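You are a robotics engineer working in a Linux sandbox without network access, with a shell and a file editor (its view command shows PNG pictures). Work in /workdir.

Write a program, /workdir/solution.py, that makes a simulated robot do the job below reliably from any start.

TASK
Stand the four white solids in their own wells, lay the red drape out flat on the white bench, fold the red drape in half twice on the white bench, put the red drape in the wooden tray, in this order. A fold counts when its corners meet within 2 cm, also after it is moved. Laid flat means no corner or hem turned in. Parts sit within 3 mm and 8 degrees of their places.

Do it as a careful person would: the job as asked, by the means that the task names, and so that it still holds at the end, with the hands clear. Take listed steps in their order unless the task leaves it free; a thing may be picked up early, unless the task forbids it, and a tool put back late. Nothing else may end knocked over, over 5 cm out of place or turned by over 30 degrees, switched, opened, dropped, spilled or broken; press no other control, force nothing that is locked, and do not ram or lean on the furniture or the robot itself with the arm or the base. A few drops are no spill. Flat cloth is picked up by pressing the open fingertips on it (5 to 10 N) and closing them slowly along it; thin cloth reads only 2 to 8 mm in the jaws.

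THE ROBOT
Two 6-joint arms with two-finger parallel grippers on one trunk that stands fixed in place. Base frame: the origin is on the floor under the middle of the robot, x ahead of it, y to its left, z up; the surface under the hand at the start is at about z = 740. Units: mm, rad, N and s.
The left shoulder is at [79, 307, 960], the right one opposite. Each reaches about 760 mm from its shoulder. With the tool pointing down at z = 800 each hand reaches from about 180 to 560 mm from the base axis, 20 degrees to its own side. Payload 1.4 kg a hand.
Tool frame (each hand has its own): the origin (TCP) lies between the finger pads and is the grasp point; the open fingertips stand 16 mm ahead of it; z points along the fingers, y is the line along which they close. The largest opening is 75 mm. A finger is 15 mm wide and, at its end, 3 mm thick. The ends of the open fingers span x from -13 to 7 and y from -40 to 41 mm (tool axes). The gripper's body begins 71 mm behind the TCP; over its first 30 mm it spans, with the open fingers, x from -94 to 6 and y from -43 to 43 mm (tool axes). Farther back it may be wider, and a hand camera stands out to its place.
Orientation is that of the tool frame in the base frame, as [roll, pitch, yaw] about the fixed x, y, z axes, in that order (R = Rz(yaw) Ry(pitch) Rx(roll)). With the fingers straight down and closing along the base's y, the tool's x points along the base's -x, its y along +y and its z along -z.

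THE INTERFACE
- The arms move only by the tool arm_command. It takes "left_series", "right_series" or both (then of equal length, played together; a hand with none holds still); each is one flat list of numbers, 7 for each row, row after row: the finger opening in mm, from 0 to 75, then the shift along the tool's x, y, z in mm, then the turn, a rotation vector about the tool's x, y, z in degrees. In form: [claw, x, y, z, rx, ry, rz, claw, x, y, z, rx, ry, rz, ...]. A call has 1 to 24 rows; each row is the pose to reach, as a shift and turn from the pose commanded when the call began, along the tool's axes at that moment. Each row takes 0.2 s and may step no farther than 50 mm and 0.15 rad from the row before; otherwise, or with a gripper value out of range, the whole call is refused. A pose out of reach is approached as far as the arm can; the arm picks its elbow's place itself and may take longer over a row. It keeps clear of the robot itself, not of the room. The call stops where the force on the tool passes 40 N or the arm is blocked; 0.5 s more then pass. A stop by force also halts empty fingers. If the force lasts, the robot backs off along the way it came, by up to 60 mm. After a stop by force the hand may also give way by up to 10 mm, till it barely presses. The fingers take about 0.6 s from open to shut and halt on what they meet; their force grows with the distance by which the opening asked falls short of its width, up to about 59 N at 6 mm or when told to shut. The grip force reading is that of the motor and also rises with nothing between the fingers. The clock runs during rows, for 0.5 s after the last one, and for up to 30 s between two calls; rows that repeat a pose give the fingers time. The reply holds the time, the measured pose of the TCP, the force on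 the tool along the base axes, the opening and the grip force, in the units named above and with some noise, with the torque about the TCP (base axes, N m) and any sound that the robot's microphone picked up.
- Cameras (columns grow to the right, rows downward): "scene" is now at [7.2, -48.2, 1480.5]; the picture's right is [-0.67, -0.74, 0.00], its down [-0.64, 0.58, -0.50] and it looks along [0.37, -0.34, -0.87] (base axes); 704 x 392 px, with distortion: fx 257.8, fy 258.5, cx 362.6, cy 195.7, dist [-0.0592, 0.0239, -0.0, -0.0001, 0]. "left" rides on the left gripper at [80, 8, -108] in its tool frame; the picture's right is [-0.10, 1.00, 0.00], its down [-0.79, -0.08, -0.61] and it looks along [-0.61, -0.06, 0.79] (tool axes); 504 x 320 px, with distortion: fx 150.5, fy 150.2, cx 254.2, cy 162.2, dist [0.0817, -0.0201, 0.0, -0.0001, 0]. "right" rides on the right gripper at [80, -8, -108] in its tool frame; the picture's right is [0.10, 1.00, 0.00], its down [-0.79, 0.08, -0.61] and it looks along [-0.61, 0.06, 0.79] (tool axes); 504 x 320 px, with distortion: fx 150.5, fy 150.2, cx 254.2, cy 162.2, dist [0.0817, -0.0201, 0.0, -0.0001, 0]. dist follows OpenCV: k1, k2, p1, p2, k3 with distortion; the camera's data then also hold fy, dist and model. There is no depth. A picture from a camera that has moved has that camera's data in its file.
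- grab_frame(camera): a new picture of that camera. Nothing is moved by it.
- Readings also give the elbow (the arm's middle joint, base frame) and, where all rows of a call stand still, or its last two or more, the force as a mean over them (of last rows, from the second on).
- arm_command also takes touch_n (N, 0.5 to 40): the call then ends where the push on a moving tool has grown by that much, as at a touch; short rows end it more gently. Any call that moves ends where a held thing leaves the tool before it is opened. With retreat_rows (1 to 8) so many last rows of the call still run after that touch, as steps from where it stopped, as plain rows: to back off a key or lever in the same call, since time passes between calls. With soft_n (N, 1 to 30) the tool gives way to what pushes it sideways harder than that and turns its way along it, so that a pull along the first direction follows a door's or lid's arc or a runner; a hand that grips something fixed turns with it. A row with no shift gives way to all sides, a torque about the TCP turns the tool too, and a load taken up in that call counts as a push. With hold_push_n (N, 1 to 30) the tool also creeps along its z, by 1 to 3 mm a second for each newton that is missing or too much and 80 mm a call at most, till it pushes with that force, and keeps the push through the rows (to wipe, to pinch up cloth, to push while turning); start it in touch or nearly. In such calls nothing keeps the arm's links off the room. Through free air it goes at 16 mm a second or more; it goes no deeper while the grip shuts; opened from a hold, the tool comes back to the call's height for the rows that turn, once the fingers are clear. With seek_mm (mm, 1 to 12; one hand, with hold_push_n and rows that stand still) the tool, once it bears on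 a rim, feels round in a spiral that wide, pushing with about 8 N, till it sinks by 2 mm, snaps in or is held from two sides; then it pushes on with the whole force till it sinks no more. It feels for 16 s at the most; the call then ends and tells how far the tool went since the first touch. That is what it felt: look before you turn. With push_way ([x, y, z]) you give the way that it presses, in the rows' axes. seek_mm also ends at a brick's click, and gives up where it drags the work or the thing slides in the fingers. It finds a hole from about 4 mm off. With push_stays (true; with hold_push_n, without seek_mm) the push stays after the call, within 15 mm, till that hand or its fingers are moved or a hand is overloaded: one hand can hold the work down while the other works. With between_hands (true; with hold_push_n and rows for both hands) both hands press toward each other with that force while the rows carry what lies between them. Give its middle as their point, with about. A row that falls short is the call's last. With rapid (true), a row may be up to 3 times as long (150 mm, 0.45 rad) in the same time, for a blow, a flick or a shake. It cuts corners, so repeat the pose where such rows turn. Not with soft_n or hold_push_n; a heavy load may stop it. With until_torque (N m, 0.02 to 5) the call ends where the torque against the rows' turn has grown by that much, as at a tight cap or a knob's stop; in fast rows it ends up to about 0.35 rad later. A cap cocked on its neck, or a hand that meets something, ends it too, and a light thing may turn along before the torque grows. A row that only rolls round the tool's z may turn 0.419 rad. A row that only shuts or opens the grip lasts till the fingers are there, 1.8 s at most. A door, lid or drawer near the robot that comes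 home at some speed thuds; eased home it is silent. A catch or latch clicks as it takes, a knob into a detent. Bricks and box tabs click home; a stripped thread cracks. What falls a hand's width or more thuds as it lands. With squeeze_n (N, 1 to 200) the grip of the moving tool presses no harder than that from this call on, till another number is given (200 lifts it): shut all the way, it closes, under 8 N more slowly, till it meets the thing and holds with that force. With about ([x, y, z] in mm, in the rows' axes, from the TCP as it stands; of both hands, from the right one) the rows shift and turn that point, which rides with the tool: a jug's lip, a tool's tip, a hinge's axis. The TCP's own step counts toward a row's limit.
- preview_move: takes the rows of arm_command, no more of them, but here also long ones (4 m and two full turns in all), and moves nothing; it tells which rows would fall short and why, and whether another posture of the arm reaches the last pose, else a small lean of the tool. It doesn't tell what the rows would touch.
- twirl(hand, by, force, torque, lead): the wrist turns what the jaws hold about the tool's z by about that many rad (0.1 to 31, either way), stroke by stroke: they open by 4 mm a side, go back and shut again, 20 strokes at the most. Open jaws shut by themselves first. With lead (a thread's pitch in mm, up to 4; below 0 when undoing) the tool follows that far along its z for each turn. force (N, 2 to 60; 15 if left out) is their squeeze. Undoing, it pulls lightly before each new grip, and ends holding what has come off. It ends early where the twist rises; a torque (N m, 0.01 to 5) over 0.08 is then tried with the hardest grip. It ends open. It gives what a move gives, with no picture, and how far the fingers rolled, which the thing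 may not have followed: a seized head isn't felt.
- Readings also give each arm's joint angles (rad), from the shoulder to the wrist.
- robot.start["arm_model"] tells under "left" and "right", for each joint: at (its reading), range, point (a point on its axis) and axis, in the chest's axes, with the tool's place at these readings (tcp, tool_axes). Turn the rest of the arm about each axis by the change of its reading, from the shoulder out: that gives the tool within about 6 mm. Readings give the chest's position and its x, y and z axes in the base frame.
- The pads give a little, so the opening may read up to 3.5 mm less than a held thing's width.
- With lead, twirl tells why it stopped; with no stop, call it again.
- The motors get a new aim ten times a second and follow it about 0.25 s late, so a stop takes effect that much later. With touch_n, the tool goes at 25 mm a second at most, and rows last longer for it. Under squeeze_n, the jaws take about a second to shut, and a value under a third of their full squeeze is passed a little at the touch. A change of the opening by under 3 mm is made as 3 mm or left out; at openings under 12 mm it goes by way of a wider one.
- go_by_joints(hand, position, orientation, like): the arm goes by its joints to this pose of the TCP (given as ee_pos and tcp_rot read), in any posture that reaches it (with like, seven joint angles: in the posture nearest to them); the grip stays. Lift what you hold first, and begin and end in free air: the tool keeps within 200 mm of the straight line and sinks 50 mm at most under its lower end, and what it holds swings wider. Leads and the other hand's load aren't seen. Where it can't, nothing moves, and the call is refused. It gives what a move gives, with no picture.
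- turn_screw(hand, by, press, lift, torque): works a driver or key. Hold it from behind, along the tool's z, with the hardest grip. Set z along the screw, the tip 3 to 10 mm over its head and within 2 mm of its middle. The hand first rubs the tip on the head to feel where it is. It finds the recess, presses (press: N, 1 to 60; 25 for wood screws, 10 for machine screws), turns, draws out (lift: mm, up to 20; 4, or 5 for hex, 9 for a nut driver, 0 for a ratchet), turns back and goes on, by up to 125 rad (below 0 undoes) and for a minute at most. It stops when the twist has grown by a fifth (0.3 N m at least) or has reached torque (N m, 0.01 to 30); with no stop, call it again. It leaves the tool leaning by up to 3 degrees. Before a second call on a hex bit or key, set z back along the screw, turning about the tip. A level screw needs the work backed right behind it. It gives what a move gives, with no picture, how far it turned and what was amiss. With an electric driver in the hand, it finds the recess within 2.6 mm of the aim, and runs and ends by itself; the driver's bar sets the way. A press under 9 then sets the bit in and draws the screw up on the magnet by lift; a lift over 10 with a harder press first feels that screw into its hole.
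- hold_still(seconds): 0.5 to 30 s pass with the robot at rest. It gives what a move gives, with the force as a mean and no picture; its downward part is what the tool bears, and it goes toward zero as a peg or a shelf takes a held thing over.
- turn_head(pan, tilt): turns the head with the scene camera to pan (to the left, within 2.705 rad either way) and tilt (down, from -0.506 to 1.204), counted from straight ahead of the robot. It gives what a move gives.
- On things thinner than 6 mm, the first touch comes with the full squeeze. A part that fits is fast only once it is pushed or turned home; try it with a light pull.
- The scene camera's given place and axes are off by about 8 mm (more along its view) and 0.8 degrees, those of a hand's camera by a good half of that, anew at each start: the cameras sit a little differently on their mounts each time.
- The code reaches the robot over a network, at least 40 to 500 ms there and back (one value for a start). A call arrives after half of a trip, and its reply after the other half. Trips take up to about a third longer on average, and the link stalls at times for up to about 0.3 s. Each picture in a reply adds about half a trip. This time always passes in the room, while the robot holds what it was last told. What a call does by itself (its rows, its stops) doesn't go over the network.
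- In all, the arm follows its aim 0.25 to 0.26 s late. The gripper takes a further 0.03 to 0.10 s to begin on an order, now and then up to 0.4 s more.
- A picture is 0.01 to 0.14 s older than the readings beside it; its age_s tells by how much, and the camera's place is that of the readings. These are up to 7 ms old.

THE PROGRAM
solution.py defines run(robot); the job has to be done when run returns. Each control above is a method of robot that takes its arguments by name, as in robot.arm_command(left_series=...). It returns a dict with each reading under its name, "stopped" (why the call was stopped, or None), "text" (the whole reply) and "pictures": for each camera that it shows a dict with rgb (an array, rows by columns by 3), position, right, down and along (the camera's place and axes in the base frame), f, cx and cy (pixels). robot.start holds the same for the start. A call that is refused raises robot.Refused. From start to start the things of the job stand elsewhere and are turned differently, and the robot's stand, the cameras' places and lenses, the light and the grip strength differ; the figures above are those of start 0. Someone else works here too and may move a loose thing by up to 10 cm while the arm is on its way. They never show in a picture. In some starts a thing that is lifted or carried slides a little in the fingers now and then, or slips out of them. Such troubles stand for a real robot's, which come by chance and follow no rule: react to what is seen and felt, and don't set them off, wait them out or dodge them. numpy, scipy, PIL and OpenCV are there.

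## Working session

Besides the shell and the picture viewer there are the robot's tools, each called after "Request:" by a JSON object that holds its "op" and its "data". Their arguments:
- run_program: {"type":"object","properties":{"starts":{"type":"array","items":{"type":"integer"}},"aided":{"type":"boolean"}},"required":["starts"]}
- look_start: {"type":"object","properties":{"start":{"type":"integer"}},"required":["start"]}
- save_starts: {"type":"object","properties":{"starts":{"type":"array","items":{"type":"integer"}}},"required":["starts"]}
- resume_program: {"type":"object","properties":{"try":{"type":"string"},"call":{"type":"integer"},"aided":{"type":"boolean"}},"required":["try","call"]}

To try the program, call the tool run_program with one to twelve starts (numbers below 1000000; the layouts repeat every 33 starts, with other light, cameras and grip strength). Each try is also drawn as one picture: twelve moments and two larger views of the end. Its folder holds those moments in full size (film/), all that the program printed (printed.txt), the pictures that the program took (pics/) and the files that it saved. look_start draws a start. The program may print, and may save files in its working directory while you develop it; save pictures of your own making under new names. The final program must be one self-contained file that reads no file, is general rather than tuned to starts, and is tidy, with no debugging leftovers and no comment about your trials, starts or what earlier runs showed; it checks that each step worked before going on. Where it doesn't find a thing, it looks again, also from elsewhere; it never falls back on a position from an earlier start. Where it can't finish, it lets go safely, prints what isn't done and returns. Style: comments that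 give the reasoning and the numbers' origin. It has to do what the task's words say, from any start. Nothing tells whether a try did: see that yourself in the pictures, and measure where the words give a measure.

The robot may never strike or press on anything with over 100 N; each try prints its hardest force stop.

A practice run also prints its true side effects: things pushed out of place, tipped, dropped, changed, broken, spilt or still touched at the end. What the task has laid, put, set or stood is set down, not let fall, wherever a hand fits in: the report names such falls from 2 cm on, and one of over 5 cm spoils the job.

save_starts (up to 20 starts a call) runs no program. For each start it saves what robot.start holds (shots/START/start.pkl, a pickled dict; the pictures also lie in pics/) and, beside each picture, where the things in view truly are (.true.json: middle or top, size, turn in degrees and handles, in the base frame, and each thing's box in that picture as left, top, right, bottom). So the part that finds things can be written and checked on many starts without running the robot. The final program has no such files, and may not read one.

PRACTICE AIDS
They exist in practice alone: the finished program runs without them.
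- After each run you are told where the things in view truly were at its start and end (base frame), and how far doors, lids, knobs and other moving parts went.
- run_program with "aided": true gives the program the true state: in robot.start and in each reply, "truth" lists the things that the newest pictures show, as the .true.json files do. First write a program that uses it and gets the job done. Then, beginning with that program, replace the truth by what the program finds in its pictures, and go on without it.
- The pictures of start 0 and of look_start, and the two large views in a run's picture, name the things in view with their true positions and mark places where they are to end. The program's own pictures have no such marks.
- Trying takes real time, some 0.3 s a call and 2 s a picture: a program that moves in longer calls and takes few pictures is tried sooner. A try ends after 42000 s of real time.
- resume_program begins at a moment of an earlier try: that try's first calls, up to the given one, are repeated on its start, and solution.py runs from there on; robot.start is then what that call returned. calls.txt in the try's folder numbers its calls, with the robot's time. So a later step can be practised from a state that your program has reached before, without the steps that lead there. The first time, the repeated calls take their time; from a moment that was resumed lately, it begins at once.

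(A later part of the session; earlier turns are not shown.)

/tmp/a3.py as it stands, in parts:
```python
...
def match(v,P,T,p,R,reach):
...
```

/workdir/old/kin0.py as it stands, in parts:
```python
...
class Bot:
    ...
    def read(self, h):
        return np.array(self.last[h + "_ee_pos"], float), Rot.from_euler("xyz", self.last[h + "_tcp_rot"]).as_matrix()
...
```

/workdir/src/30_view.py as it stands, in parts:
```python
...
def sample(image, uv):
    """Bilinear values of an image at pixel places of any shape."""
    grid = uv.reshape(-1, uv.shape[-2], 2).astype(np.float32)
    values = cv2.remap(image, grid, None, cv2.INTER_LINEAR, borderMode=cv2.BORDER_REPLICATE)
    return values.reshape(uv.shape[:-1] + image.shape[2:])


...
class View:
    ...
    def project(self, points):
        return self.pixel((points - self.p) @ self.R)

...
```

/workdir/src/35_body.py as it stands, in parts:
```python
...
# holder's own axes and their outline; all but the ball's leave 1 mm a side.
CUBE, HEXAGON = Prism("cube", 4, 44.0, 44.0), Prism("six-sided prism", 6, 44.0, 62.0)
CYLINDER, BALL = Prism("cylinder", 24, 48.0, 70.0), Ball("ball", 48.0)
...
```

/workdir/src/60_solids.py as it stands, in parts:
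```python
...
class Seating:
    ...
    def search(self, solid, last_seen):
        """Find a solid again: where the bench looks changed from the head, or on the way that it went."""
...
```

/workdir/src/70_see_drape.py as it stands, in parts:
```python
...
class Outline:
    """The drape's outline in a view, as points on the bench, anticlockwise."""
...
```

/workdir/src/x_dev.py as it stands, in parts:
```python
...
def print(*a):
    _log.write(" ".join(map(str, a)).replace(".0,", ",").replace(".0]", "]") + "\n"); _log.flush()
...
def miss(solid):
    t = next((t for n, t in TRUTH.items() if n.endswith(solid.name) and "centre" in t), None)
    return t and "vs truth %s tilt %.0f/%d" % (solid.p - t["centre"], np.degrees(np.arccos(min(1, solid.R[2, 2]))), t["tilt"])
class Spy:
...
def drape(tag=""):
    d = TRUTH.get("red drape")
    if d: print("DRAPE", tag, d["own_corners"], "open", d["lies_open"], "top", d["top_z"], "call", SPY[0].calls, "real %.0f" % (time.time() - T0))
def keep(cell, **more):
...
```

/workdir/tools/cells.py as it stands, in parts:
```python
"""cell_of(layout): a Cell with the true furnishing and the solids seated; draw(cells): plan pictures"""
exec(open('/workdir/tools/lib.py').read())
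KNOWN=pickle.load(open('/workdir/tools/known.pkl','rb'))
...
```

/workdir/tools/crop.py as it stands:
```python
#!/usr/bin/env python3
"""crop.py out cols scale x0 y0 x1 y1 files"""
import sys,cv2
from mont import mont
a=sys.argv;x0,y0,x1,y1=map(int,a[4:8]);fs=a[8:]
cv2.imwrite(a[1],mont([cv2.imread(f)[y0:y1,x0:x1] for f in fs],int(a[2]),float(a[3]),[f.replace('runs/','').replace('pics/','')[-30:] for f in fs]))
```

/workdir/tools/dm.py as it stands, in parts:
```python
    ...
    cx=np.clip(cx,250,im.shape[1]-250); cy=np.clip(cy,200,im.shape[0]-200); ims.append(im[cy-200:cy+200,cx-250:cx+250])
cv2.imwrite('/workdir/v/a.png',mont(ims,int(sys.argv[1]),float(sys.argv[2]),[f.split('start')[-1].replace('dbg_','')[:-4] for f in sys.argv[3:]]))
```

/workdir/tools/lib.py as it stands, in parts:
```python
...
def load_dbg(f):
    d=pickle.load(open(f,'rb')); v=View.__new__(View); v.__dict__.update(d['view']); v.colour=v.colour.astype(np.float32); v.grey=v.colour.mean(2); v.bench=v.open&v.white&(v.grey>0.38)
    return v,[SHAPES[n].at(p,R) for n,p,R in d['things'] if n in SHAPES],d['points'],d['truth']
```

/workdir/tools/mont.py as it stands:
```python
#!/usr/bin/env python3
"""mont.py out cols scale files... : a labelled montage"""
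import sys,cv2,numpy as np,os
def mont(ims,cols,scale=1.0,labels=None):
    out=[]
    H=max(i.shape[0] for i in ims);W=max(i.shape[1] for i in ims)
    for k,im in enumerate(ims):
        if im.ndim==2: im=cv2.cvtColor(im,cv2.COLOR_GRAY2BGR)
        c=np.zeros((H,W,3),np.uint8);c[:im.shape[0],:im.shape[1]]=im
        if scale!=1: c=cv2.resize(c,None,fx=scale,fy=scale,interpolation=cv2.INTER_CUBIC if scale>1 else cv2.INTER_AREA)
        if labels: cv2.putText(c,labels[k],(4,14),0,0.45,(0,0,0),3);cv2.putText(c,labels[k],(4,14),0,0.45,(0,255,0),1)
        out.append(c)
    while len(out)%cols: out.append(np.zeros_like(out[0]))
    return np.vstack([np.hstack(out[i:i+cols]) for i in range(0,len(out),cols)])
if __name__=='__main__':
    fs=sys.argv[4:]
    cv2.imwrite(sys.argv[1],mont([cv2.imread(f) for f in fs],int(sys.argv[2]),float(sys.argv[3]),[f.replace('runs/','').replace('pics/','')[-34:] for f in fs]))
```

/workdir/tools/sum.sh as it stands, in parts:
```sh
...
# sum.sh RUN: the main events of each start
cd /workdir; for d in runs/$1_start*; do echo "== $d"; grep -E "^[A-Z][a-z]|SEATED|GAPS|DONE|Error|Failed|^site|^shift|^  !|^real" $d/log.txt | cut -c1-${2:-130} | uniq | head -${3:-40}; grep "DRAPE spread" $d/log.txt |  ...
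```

```bash
cd /workdir; for s in 100 101 102 104; do echo "== $s"; grep -B4 -E "^  ! stopped.*force" runs/066_start$s/log.txt | grep -vE "^Tak|^Let|^The|refind|quad|^--" | cut -c1-135 | head -12; done; grep -h "passed its limit" runs/066_start10[0124]/texts.txt | python3 -c "
import sys,re
for l in sys.stdin:
    h=re.search(r'\((left|right) hand\)',l)[1]; t=eval(l[l.index('{'):])['text']
    print(l.split()[0],h,[x.split(': ')[1] for x in t.split('\n') if re.match(h+'_(ee_pos|contact_force|joint)',x)])
"
```

```text
== 100
   lack 0.00 [  1. -37.   0.   0.   0.   0.]
DRAPE laid [[632, 239, 741], [378, 232, 741], [421, -110, 741], [543, -2, 741]] open 0.69 top 783.0 call 204 real 446
   lack 0.00 [ -2. -34.  -3.   3.  -8.  -1.]
  ! stopped in row 19 (left hand): the arm was blocked; the commanded pose is now the measured one [24, 24.3]
  ! stopped in row 3 (left hand): the force on the tool passed its limit at 40 N (the readings are from after the stop); the commanded 
   agreement 0.99 left [397.6 257.9] [-63.   0.] 0.61
   agreement 1.00 right [465.2 -87.8] [104.  -5.] 0.61
   pressed left [-3.6  0.4 -1.1] [ 1.4 -0.6 10.3]
   pressed right [-3.2  1.3 26.5] [-1.9  2.7 27.7]
  ! stopped in row 4 (right hand): the force on the tool passed its limit at 120 N (the readings are from after the stop); the commande
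== 101
   lack 0.00 [ -5. -32.   3.  30. -27.   0.]
   stretch 248 216
   lack 0.01 [  2. -42.   2.  25. -20.   1.]
DRAPE laid [[353, 133, 741], [616, 229, 753], [469, -10, 741], [324, 58, 743]] open 0.47 top 789.0 call 298 real 684
  ! stopped in row 5 (left hand): the force on the tool passed its limit at 40 N (the readings are from after the stop); the commanded 
  ! stopped in row 4 (left hand): the force on the tool passed its limit at 40 N (the readings are from after the stop); the commanded 
  ! stopped in row 6 (left hand): the force on the tool passed its limit at 49 N (the readings are from after the stop); the commanded 
  ! stopped in row 7 (left hand): the force on the tool passed its limit at 40 N (the readings are from after the stop); the commanded 
== 102
   stretch 364 332
   lack 0.04 [-14. -36.  26.  43. -11.  18.]
DRAPE laid [[293, -17, 766], [605, -54, 771], [611, 259, 751], [277, 250, 751]] open 0.76 top 772.0 call 672 real 2288
   lack 0.00 [ -2. -21.  -1.  14. -31.   7.]
  ! stopped in row 3 (left hand): the force on the tool passed its limit at 40 N (the readings are from after the stop); the commanded 
== 104
   stretch 352 336
   lack 0.03 [ -6. -40. -14.  24. -21.   1.]
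DRAPE laid [[603, -97, 769], [408, -54, 740], [422, 297, 748], [599, 210, 741]] open 0.58 top 769.0 call 637 real 2256
   lack 0.00 [ -2. -23.   2.  10. -29.   2.]
  ! stopped in row 2 (left hand): the force on the tool passed its limit at 40 N (the readings are from after the stop); the commanded 
  ! stopped in row 4 (left hand): the force on the tool passed its limit at 42 N (the readings are from after the stop); the commanded 
210 left ['[635.4, 304.7, 756.5]', '[-33.9, 1.5, 10.0]', '[0.072, 1.466, 0.0, 0.323, 1.164, 1.585, -1.433]']
211 left ['[628.2, 306.5, 748.5]', '[-23.1, 0.4, 6.4]', '[0.079, 1.487, 0.0, 0.314, 1.19, 1.618, -1.445]']
230 right ['[439.0, -90.5, 758.6]', '[3.1, 3.1, 1.9]', '[0.641, 0.939, 0.0, 1.384, 0.843, 1.686, -1.134]']
300 left ['[630.7, 217.1, 779.2]', '[-18.8, 1.4, 1.1]', '[0.024, 1.339, 0.0, 0.527, 1.031, 1.408, 1.29]']
305 left ['[605.5, 218.9, 774.2]', '[11.0, -0.1, -3.6]', '[0.023, 1.337, 0.0, 0.539, 1.133, 1.407, 1.292]']
308 left ['[597.4, 233.8, 783.5]', '[-2.1, 0.5, -0.5]', '[-0.019, 1.314, 0.0, 0.559, 1.169, 1.354, 1.257]']
313 left ['[598.4, 233.8, 785.8]', '[-1.9, 1.0, -0.2]', '[-0.021, 1.328, 0.0, 0.527, 1.19, 1.347, 1.257]']
675 left ['[631.5, 258.3, 773.0]', '[-7.4, 0.4, 2.0]', '[0.131, 1.372, 0.0, 0.44, 1.222, 1.522, -1.918]']
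336 left ['[596.4, 233.7, 753.6]', '[-0.1, 0.6, -0.1]', '[0.03, 1.421, 0.0, 0.419, 1.246, 1.527, 1.384]']
640 left ['[603.2, 220.9, 749.4]', '[9.5, -0.1, 0.0]', '[0.065, 1.415, 0.0, 0.443, 1.166, 1.559, 1.253]']
645 left ['[578.0, 220.9, 753.5]', '[-3.7, 0.2, -0.9]', '[0.061, 1.419, 0.0, 0.421, 1.292, 1.539, 1.253]']
```

```bash
cd /workdir && grep -E "quad|DRAPE spread|agreement" runs/066_start100/log.txt | tail -38 | head -22 | sed 's/   agreement [0-9.]* //; s/call.*//; s/DRAPE spread//' | cut -c1-150; cat > tools/top.py <<'E'
"""top.py cols px half files: rectified views from above round the drape (x up, y left), true corners as dots"""
import sys
exec(open('/workdir/tools/lib.py').read())
cols,px,half=map(int,sys.argv[1:4]); ims=[]
for f in sys.argv[4:]:
    v,_,_,T=load_dbg(f[:-4]+'.pkl'); o=np.array(T['red drape']['own_corners'],float) if 'red drape' in T else None
    P=Outline(v).points; c=(P.max(0)+P.min(0))/2
    g=np.linspace(half,-half,px); G=np.dstack([*np.meshgrid(g,g,indexing='ij'),np.zeros((px,px))])+c
    im=np.uint8(np.clip(sample(v.colour,v.project(G))[...,::-1],0,1.15)**.8*225).copy()
    for i,p in enumerate(o if o is not None else []): cv2.circle(im,tuple(int(x) for x in ((c-p)[[1,0]]/half+1)*px/2),2,[(0,255,0),(255,0,0),(0,255,255),(255,255,0)][i],-1)
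    cv2.putText(im,f.split('start')[1].replace('dbg_','')[:-4],(3,12),0,.4,(0,90,0)); ims.append(im)
ims+=[np.zeros_like(ims[0])]*(-len(ims)%cols)
cv2.imwrite('/workdir/v/a.png',np.vstack([np.hstack(ims[i:i+cols]) for i in range(0,len(ims),cols)]))
E
python3 tools/top.py 6 230 290 $(ls runs/066_start100/dbg_*spread.pkl | tail -12) $(ls runs/066_start104/dbg_*spread.pkl | tail -15 | head -12)
```

```text
left [356.5 291.1] [-85.   0.] 0.61
right [370.3 -71.6] [94.  0.] 0.62
 [[705, 298, 741], [321, 331, 741], [284, -49, 742], [656, -73, 755]] open 0.98 top 755.0 
   quad [496.  126.8] len [392.1 388.5 390.9 392.6] blunt [ 7.9  8.8  4.8 12.8] waves [1.5 2.5 4.4 7.1] area 0.976
left [353.2 317.1] [81.  0.] 0.61
right [320.1 -39.2] [83.  0.] 0.63
 [[323, 348, 741], [699, 283, 755], [662, -84, 741], [278, -38, 741]] open 0.98 top 755.0 
   quad [494.1 133.8] len [394.7 396.4 397.3 387.6] blunt [5.9 6.6 8.7 9.6] waves [ 1.3  3.8  1.7 12.6] area 0.982
left [688.7 271.5] [-25.  45.] 0.31
right [644.2 -47.8] [24. 40.] 0.41
 [[269, 337, 741], [646, 297, 753], [621, -73, 753], [251, -47, 741]] open 0.97 top 755.0 
   quad [447.  131.6] len [392.1 395.2 386.8 390.9] blunt [ 9.4  6.4 13.6  7.4] waves [4.4 5.4 2.5 6.2] area 0.975
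left [301.  325.7] [83.  0.] 0.61
right [279.6 -29.2] [-66.  -5.] 0.56
 [[707, 300, 741], [324, 300, 741], [315, -84, 741], [684, -69, 755]] open 0.97 top 755.0 
   quad [512.2 112.5] len [392.1 396.1 391.2 386.6] blunt [ 5.7 11.7  5.4 15.8] waves [3.6 1.8 2.4 8.1] area 0.976
left [352.3 291.2] [-86.   0.] 0.61
right [350.6 -71.5] [89.  0.] 0.63
 [[314, 369, 741], [691, 297, 749], [645, -73, 751], [270, -17, 741]] open 0.97 top 753.0 
   quad [484.3 151.2] len [399.3 395.2 400.5 385.6] blunt [15.7  5.1 12.9  3.8] waves [ 1.5  2.2  5.6 26.2] area 0.968
left [344.7 351.1] [66.  0.] 0.61
right [298.8  -2.9] [84.  0.] 0.64
```

View /workdir/v/a.png

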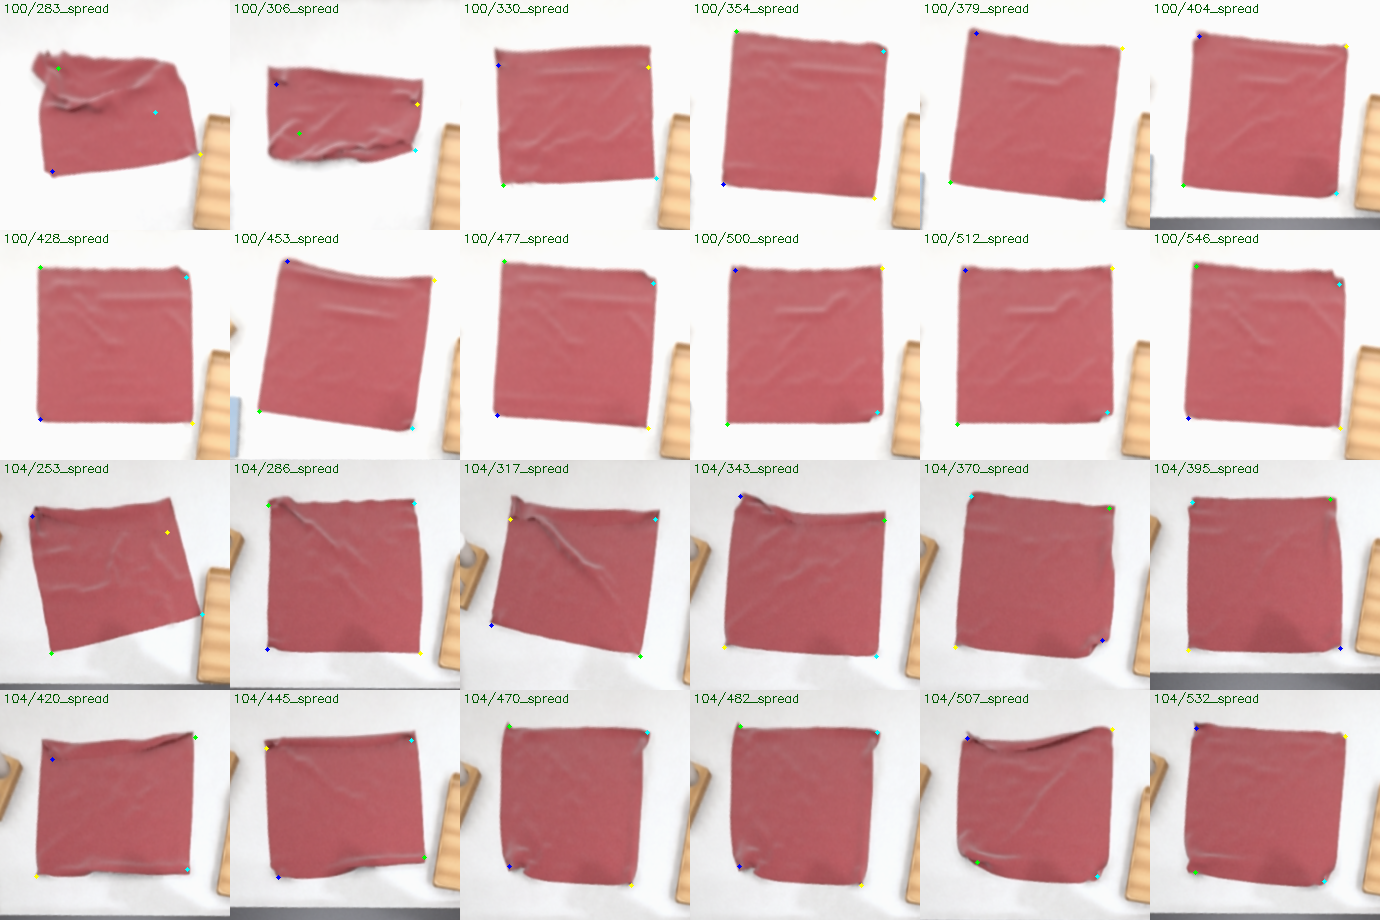

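```bash
cd /workdir && A=$(ls runs/066_start100/pics/*_right.png | tail -9 | head -8); B=$(ls runs/066_start104/pics/[345]*_{right,left}.png | sort | sed -n '5,20p'); python3 tools/crop.py v/a.png 6 1.3 165 70 345 230 $A $B
```

```text
(no output)
```

View /workdir/v/a.png

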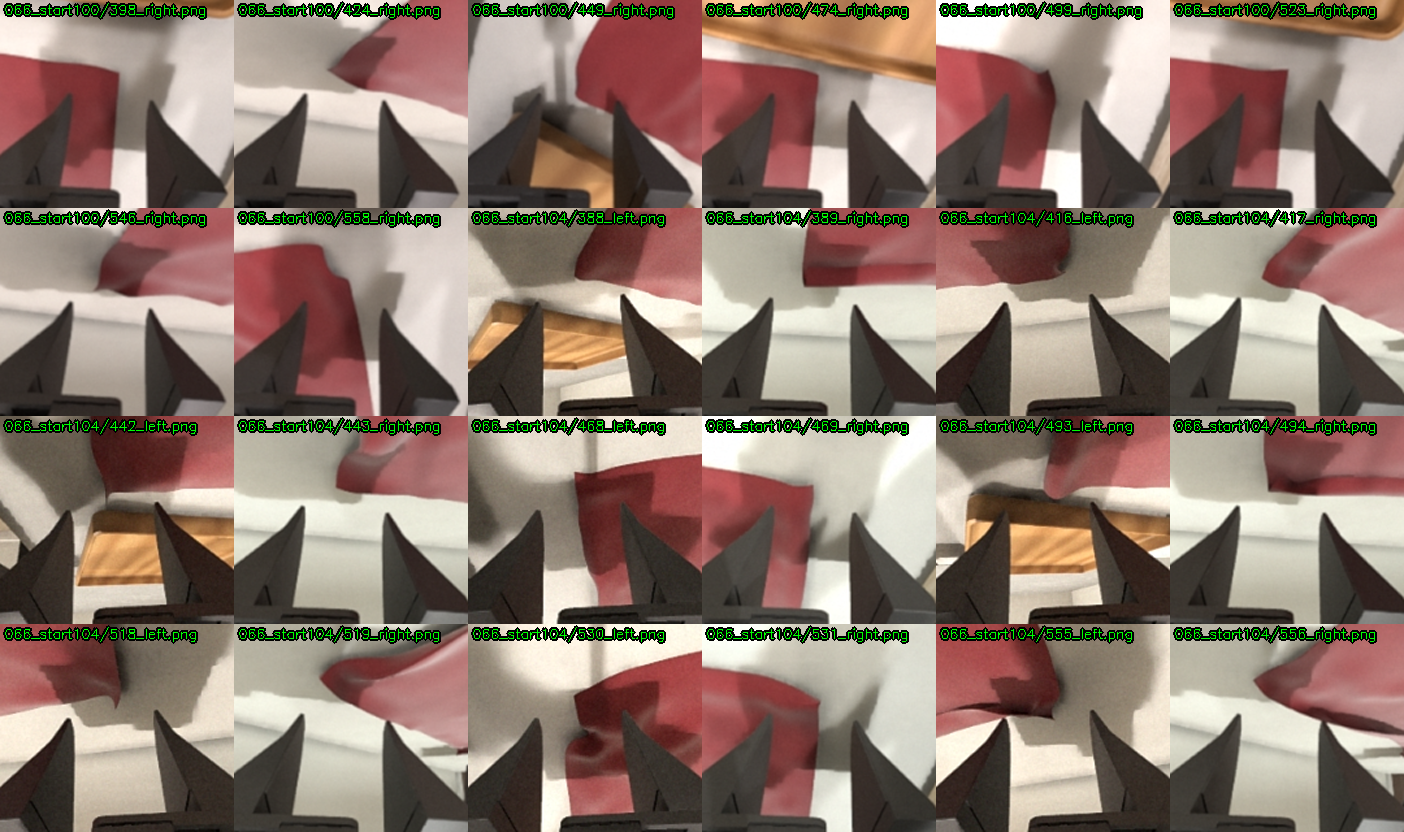

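```bash
cd /workdir && f() { grep -vE "refind|^ *(File|try|self|raise)" runs/066_start$1/log.txt | sed 's/vs truth //g; s/six-sided prism/hex/; s/  */ /g; s/held \[[^]]*\]/held/' | cut -c1-$2; }; echo 103; f 103 170 | sed -n '1p;11,32p'; echo 106; f 106 170 | sed -n '3,36p'; echo 101; f 101 120 | grep -E "check|down" | head -12; echo 102; f 102 150 | head -12
```

```text
103
locate [552. 120.] 0.63 [5.7 0.1 0.8] tilt 0/0 0.51 [ 5.5 -2.5 -0. ] tilt 0/0 0.58 [ 5.7 -0.9 0.6] tilt 0/0 0.32 [10.5 -1.2 -3.8] tilt 0/0
 held [-0.1 0. 0.4] [ 6.1 5. -2. ] tilt 1/1
 held [-0.1 -0. -0. ] [ 5.9 4.3 -2. ] tilt 1/1
 down [-1.8 -0.1 3.7] [-9.7 -1.9 3.6]
hex plan 0.35 ('right', 55) call 113
 look hex 0.78 [ 9.9 2.8 -1.4] tilt 0/0
 look hex 0.00 [10.9 3.7 -2.1] tilt 0/0
Looking for the hex again: it is not where it was seen.
search hex [696. -51. 0.] 0.47
search hex [477. 84. 0.] 0.25
search hex [576. -57. 0.] 0.24
locate [696. -51.] 0.12 [ -9.7 -130.8 -12.8] tilt 90/0
locate [477. 84.] 0.15 [-265.6 -93.8 -11.9] tilt 90/0
locate [576. -57.] 0.11 [ 12.2 -113.7 -11.6] tilt 90/0
locate [623.6 117. ] 0.55 [ 5.7 -1.6 -0.2] tilt 0/0
hex plan 0.43 ('right', 55) call 173
 look hex 0.80 [ 8.7 2. -1.1] tilt 0/0
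 look hex 0.00 [ 9.6 2.8 -1.7] tilt 0/0
Looking for the hex again: it is not where it was seen.
search hex [696. -51. 0.] 0.46
search hex [477. 84. 0.] 0.25
search hex [576. -57. 0.] 0.24
locate [696. -51.] 0.13 [ 128.6 -286.4 17.2] tilt 0/0
106
locate [510. 126.] 0.73 [ 2.8 0.4 -2.7] tilt 0/0 0.54 [ 0.7 0.7 -2.4] tilt 0/0 0.60 [ 2.7 0.8 -3.7] tilt 0/0 0.52 [ 0.4 -0.1 -1.9] tilt 0/0
cube plan 0.54 ('right', 35) call 56
 look cube 0.15 [ 3.4 -0.2 -3.3] tilt 0/0
Looking for the cube again: it is not where it was seen.
locate [452.8 145.4] 0.71 [ 1.6 0.5 -2.3] tilt 0/0
cube plan 0.54 ('right', 35) call 77
 look cube 0.16 [ 3.8 0.1 -3.1] tilt 0/0
Looking for the cube again: it is not where it was seen.
locate [451.6 145.5] 0.72 [ 1.1 0.7 -2.7] tilt 0/0
cube plan 0.54 ('right', 35) call 98
 look cube 0.21 [ 1.6 -0.5 -2.9] tilt 0/0
 look cube 0.10 [ 1.4 -0.3 -2.3] tilt 0/0
Looking for the cube again: it is not where it was seen.
locate [451.1 145.7] 0.71 [ 1.5 0.4 -3.1] tilt 0/0
cube plan 0.54 ('right', 35) call 121
 look cube 0.18 [ 2.7 -0.2 -3.1] tilt 0/0
Looking for the cube again: it is not where it was seen.
locate [451.5 145.4] 0.72 [ 0.5 1.1 -2.5] tilt 0/0
cube plan 0.54 ('right', 35) call 142
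 look cube 0.19 [ 2.1 -0.7 -2.9] tilt 0/0
Looking for the cube again: it is not where it was seen.
locate [450.5 146.1] 0.67 [ 2. 0.3 -3.4] tilt 0/0
cube plan 0.54 ('right', 35) call 163
 look cube 0.25 [ 3.1 -0.1 -3.6] tilt 0/0
 look cube 0.08 [ 2.8 0.1 -3.1] tilt 0/0
Looking for the cube again: it is not where it was seen.
locate [452. 145.3] 0.71 [ 1.8 0.6 -3.4] tilt 0/0
cube plan 0.54 ('right', 35) call 186
 look cube 0.20 [ 2.7 -0.2 -3.7] tilt 0/0
 look cube 0.07 [ 2.8 -0.1 -2.7] tilt 0/0
Looking for the cube again: it is not where it was seen.
locate [451.8 145.6] 0.72 [ 1.3 0.6 -2.2] tilt 0/0
cube plan 0.54 ('right', 35) call 209
 look cube 0.20 [ 2.5 -0.2 -2.7] tilt 0/0
101
 down [-5.6 -1.8 1.9] [-7.6 -6.6 3.6]
 down [-1.7 0.6 -1.5] [-9.7 -6.6 1. ]
 down [ 0.6 1.2 -1.7] [-4.2 -4.5 -0.2]
 down [-0.5 -0.9 -3.4] [-1.6 -3.6 3. ]
check cube 0.21 [-1.4 -1.2 3. ] [5.9 3.3 1.9] tilt 3/0
check hex 0.38 [-1.7 -1.9 1.1] [5.5 4.6 0. ] tilt 0/0
check cylinder 0.24 [-1.2 -1.4 2.2] [5.1 4.1 1.1] tilt 2/0
check ball -0.05 [ 0.4 -0.8 1.2] [ 7.7 4.7 -0. ] tilt 0/39
 down [-4.7 -2.7 -1.5] [-8.9 -5.4 2.6]
 down [ 1.3 2.9 -0.3] [-6.3 -3.6 -0.6]
 down [-3.2 -4.9 -7.7] [-0.3 -0.7 2.4]
check cube 0.48 [-1.1 -1.3 1.9] [6.2 4.2 0.2] tilt 2/0
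102
locate [264. 441.] 0.63 [-4.2 2.4 -0.6] tilt 0/0 0.59 [-4. 1.6 -0.1] tilt 0/0 0.57 [-4.4 3.3 -2.2] tilt 0/0 0.52 [-4.9 1.6 0.9] tilt 0/0
cube plan -0.26 ('left', -45) call 51
cube relay 0.50 ('left', -20) call 51
 look cube 0.76 [-5.1 1.2 -1.1] tilt 0/0
 look cube 0.66 [-4.8 0.9 -1.7] tilt 0/0
 ! stopped in row 2 (left hand): the arm was blocked (hand on something outside); the commanded pose is now the measured one [65.5]
 ! stopped in row 2 (left hand): the arm was blocked (hand on something outside); the commanded pose is now the measured one [65.5]
 ! stopped in row 2 (left hand): the arm was blocked (hand on something outside); the commanded pose is now the measured one [65.5]
 ! stopped in row 2 (left hand): the arm was blocked (hand on something outside); the commanded pose is now the measured one [65.5]
Looking for the cube again: stopped in row 2 (left hand): the arm was blocked (hand on something outside); the commanded pose is now the measured one.
search cube [315. 318. 0.] 0.61
search cube [219. 390. 0.] 0.25
```

```bash
cd /workdir; ls runs/066_start106/pics | grep png | sed -n '28,32p' | tr '\n' ' '; python3 tools/crop.py v/a.png 5 0.9 100 20 400 280 $(ls runs/066_start103/pics/1[12]*_right.png | sed -n '2,4p') $(ls runs/066_start106/pics/{05[7-9],06[0-2],10[0-6]}_right.png 2>/dev/null | head -3) $(grep -n grab runs/066_start101/calls.txt >/dev/null; ls runs/066_start101/pics/1[5-8]*_left.png | sed -n '4,12p')
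```

```text
072_left.png 078_right.png 085_scene.png 088_left.png 091_left.png 
```

View /workdir/v/a.png

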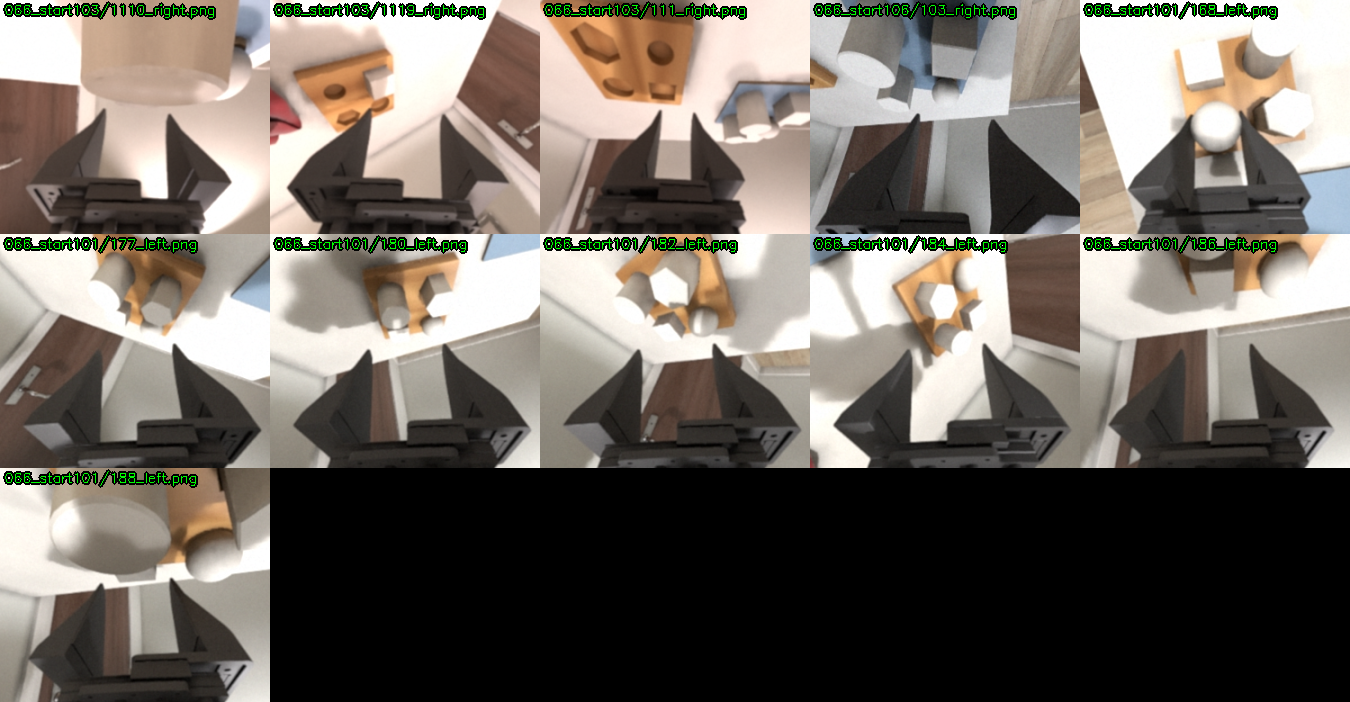

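```bash
cd /workdir && python3 - <<'E'
import re
for l in open('runs/066_start102/texts.txt'):
    n=int(l.split()[0])
    if 54<=n<=72 and 'arm_command' in l:
        d=eval(l[l.index('{'):]); print(n,*[x.split(': ')[1] for x in d['text'].split('\n') if re.match('left_(ee_pos|contact_force|tcp_rot)',x)],(d['stopped'] or '')[:20])
E
grep -vE "refind" runs/066_start102/log.txt | sed 's/vs truth //g; s/six-sided prism/hex/; s/  */ /g' | sed -n '13,32p' | grep -vE "held|down" | cut -c1-100;  python3 tools/crop.py v/a.png 4 1.1 100 20 400 280 $(ls runs/066_start102/pics/0[5-8]*_left.png | sed -n '2,5p')
```

```text
54 [221.4, 376.1, 819.7] [-3.103, -0.385, -2.892] [-0.2, 1.4, 3.3] 
56 [219.3, 374.2, 803.2] [-3.084, -0.389, -2.921] [-2.4, 0.4, 11.0] 
57 [224.3, 373.1, 803.0] [-3.072, -0.391, -2.927] [-4.9, -2.2, 14.3] 
58 [224.0, 366.8, 799.7] [-3.046, -0.382, -2.934] [-0.1, -1.1, 18.4] 
59 [224.0, 364.2, 800.2] [-3.032, -0.382, -2.937] [-0.6, -0.3, 3.5] stopped in row 2 (le
61 [224.7, 364.2, 799.8] [-3.03, -0.379, -2.937] [0.7, -0.6, 3.1] stopped in row 2 (le
63 [225.4, 364.4, 798.9] [-3.03, -0.372, -2.936] [-0.7, -0.6, 2.5] stopped in row 2 (le
65 [226.1, 364.6, 798.2] [-3.03, -0.367, -2.936] [0.4, 0.2, 2.3] stopped in row 2 (le
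67 [226.3, 363.5, 798.7] [-3.025, -0.367, -2.941] [-0.4, -0.3, 1.2] 
68 [226.3, 363.4, 798.7] [-3.023, -0.367, -2.941] [0.9, 0.7, 1.1] 
69 [228.7, 364.0, 894.1] [-3.025, -0.356, -2.939] [0.5, -0.6, -2.6] 
70 [-27.4, 484.6, 982.4] [-3.117, -0.017, -1.075] [0.2, 0.8, -2.9] 
72 [237.1, 212.4, 939.9] [-3.042, 0.567, -2.103] [2.7, -2.7, 1.9] 
search cube [369. 426. 0.] 0.10
locate [315. 318.] 0.79 [-3.4 1.5 -0.8] tilt 0/0
cube plan -0.25 ('left', 45) call 81
cube relay 0.52 ('left', -20) call 81
 look cube 0.74 [-3.6 1.3 -1.5] tilt 0/0
 look cube 0.63 [-3.9 0.9 -2. ] tilt 0/0
cube plan 0.60 ('left', 25) call 99
 look cube 0.60 [-2.4 5.8 -0.7] tilt 0/0
 look cube 0.75 [-1.9 5.5 0. ] tilt 0/0
hex plan 0.99 ('left', 5) call 121
 look hex 0.76 [-2.5 2.2 -1. ] tilt 0/0
 look hex 0.79 [-2.5 3. -1.6] tilt 0/0
cylinder plan 0.99 ('left', 10) call 143
```

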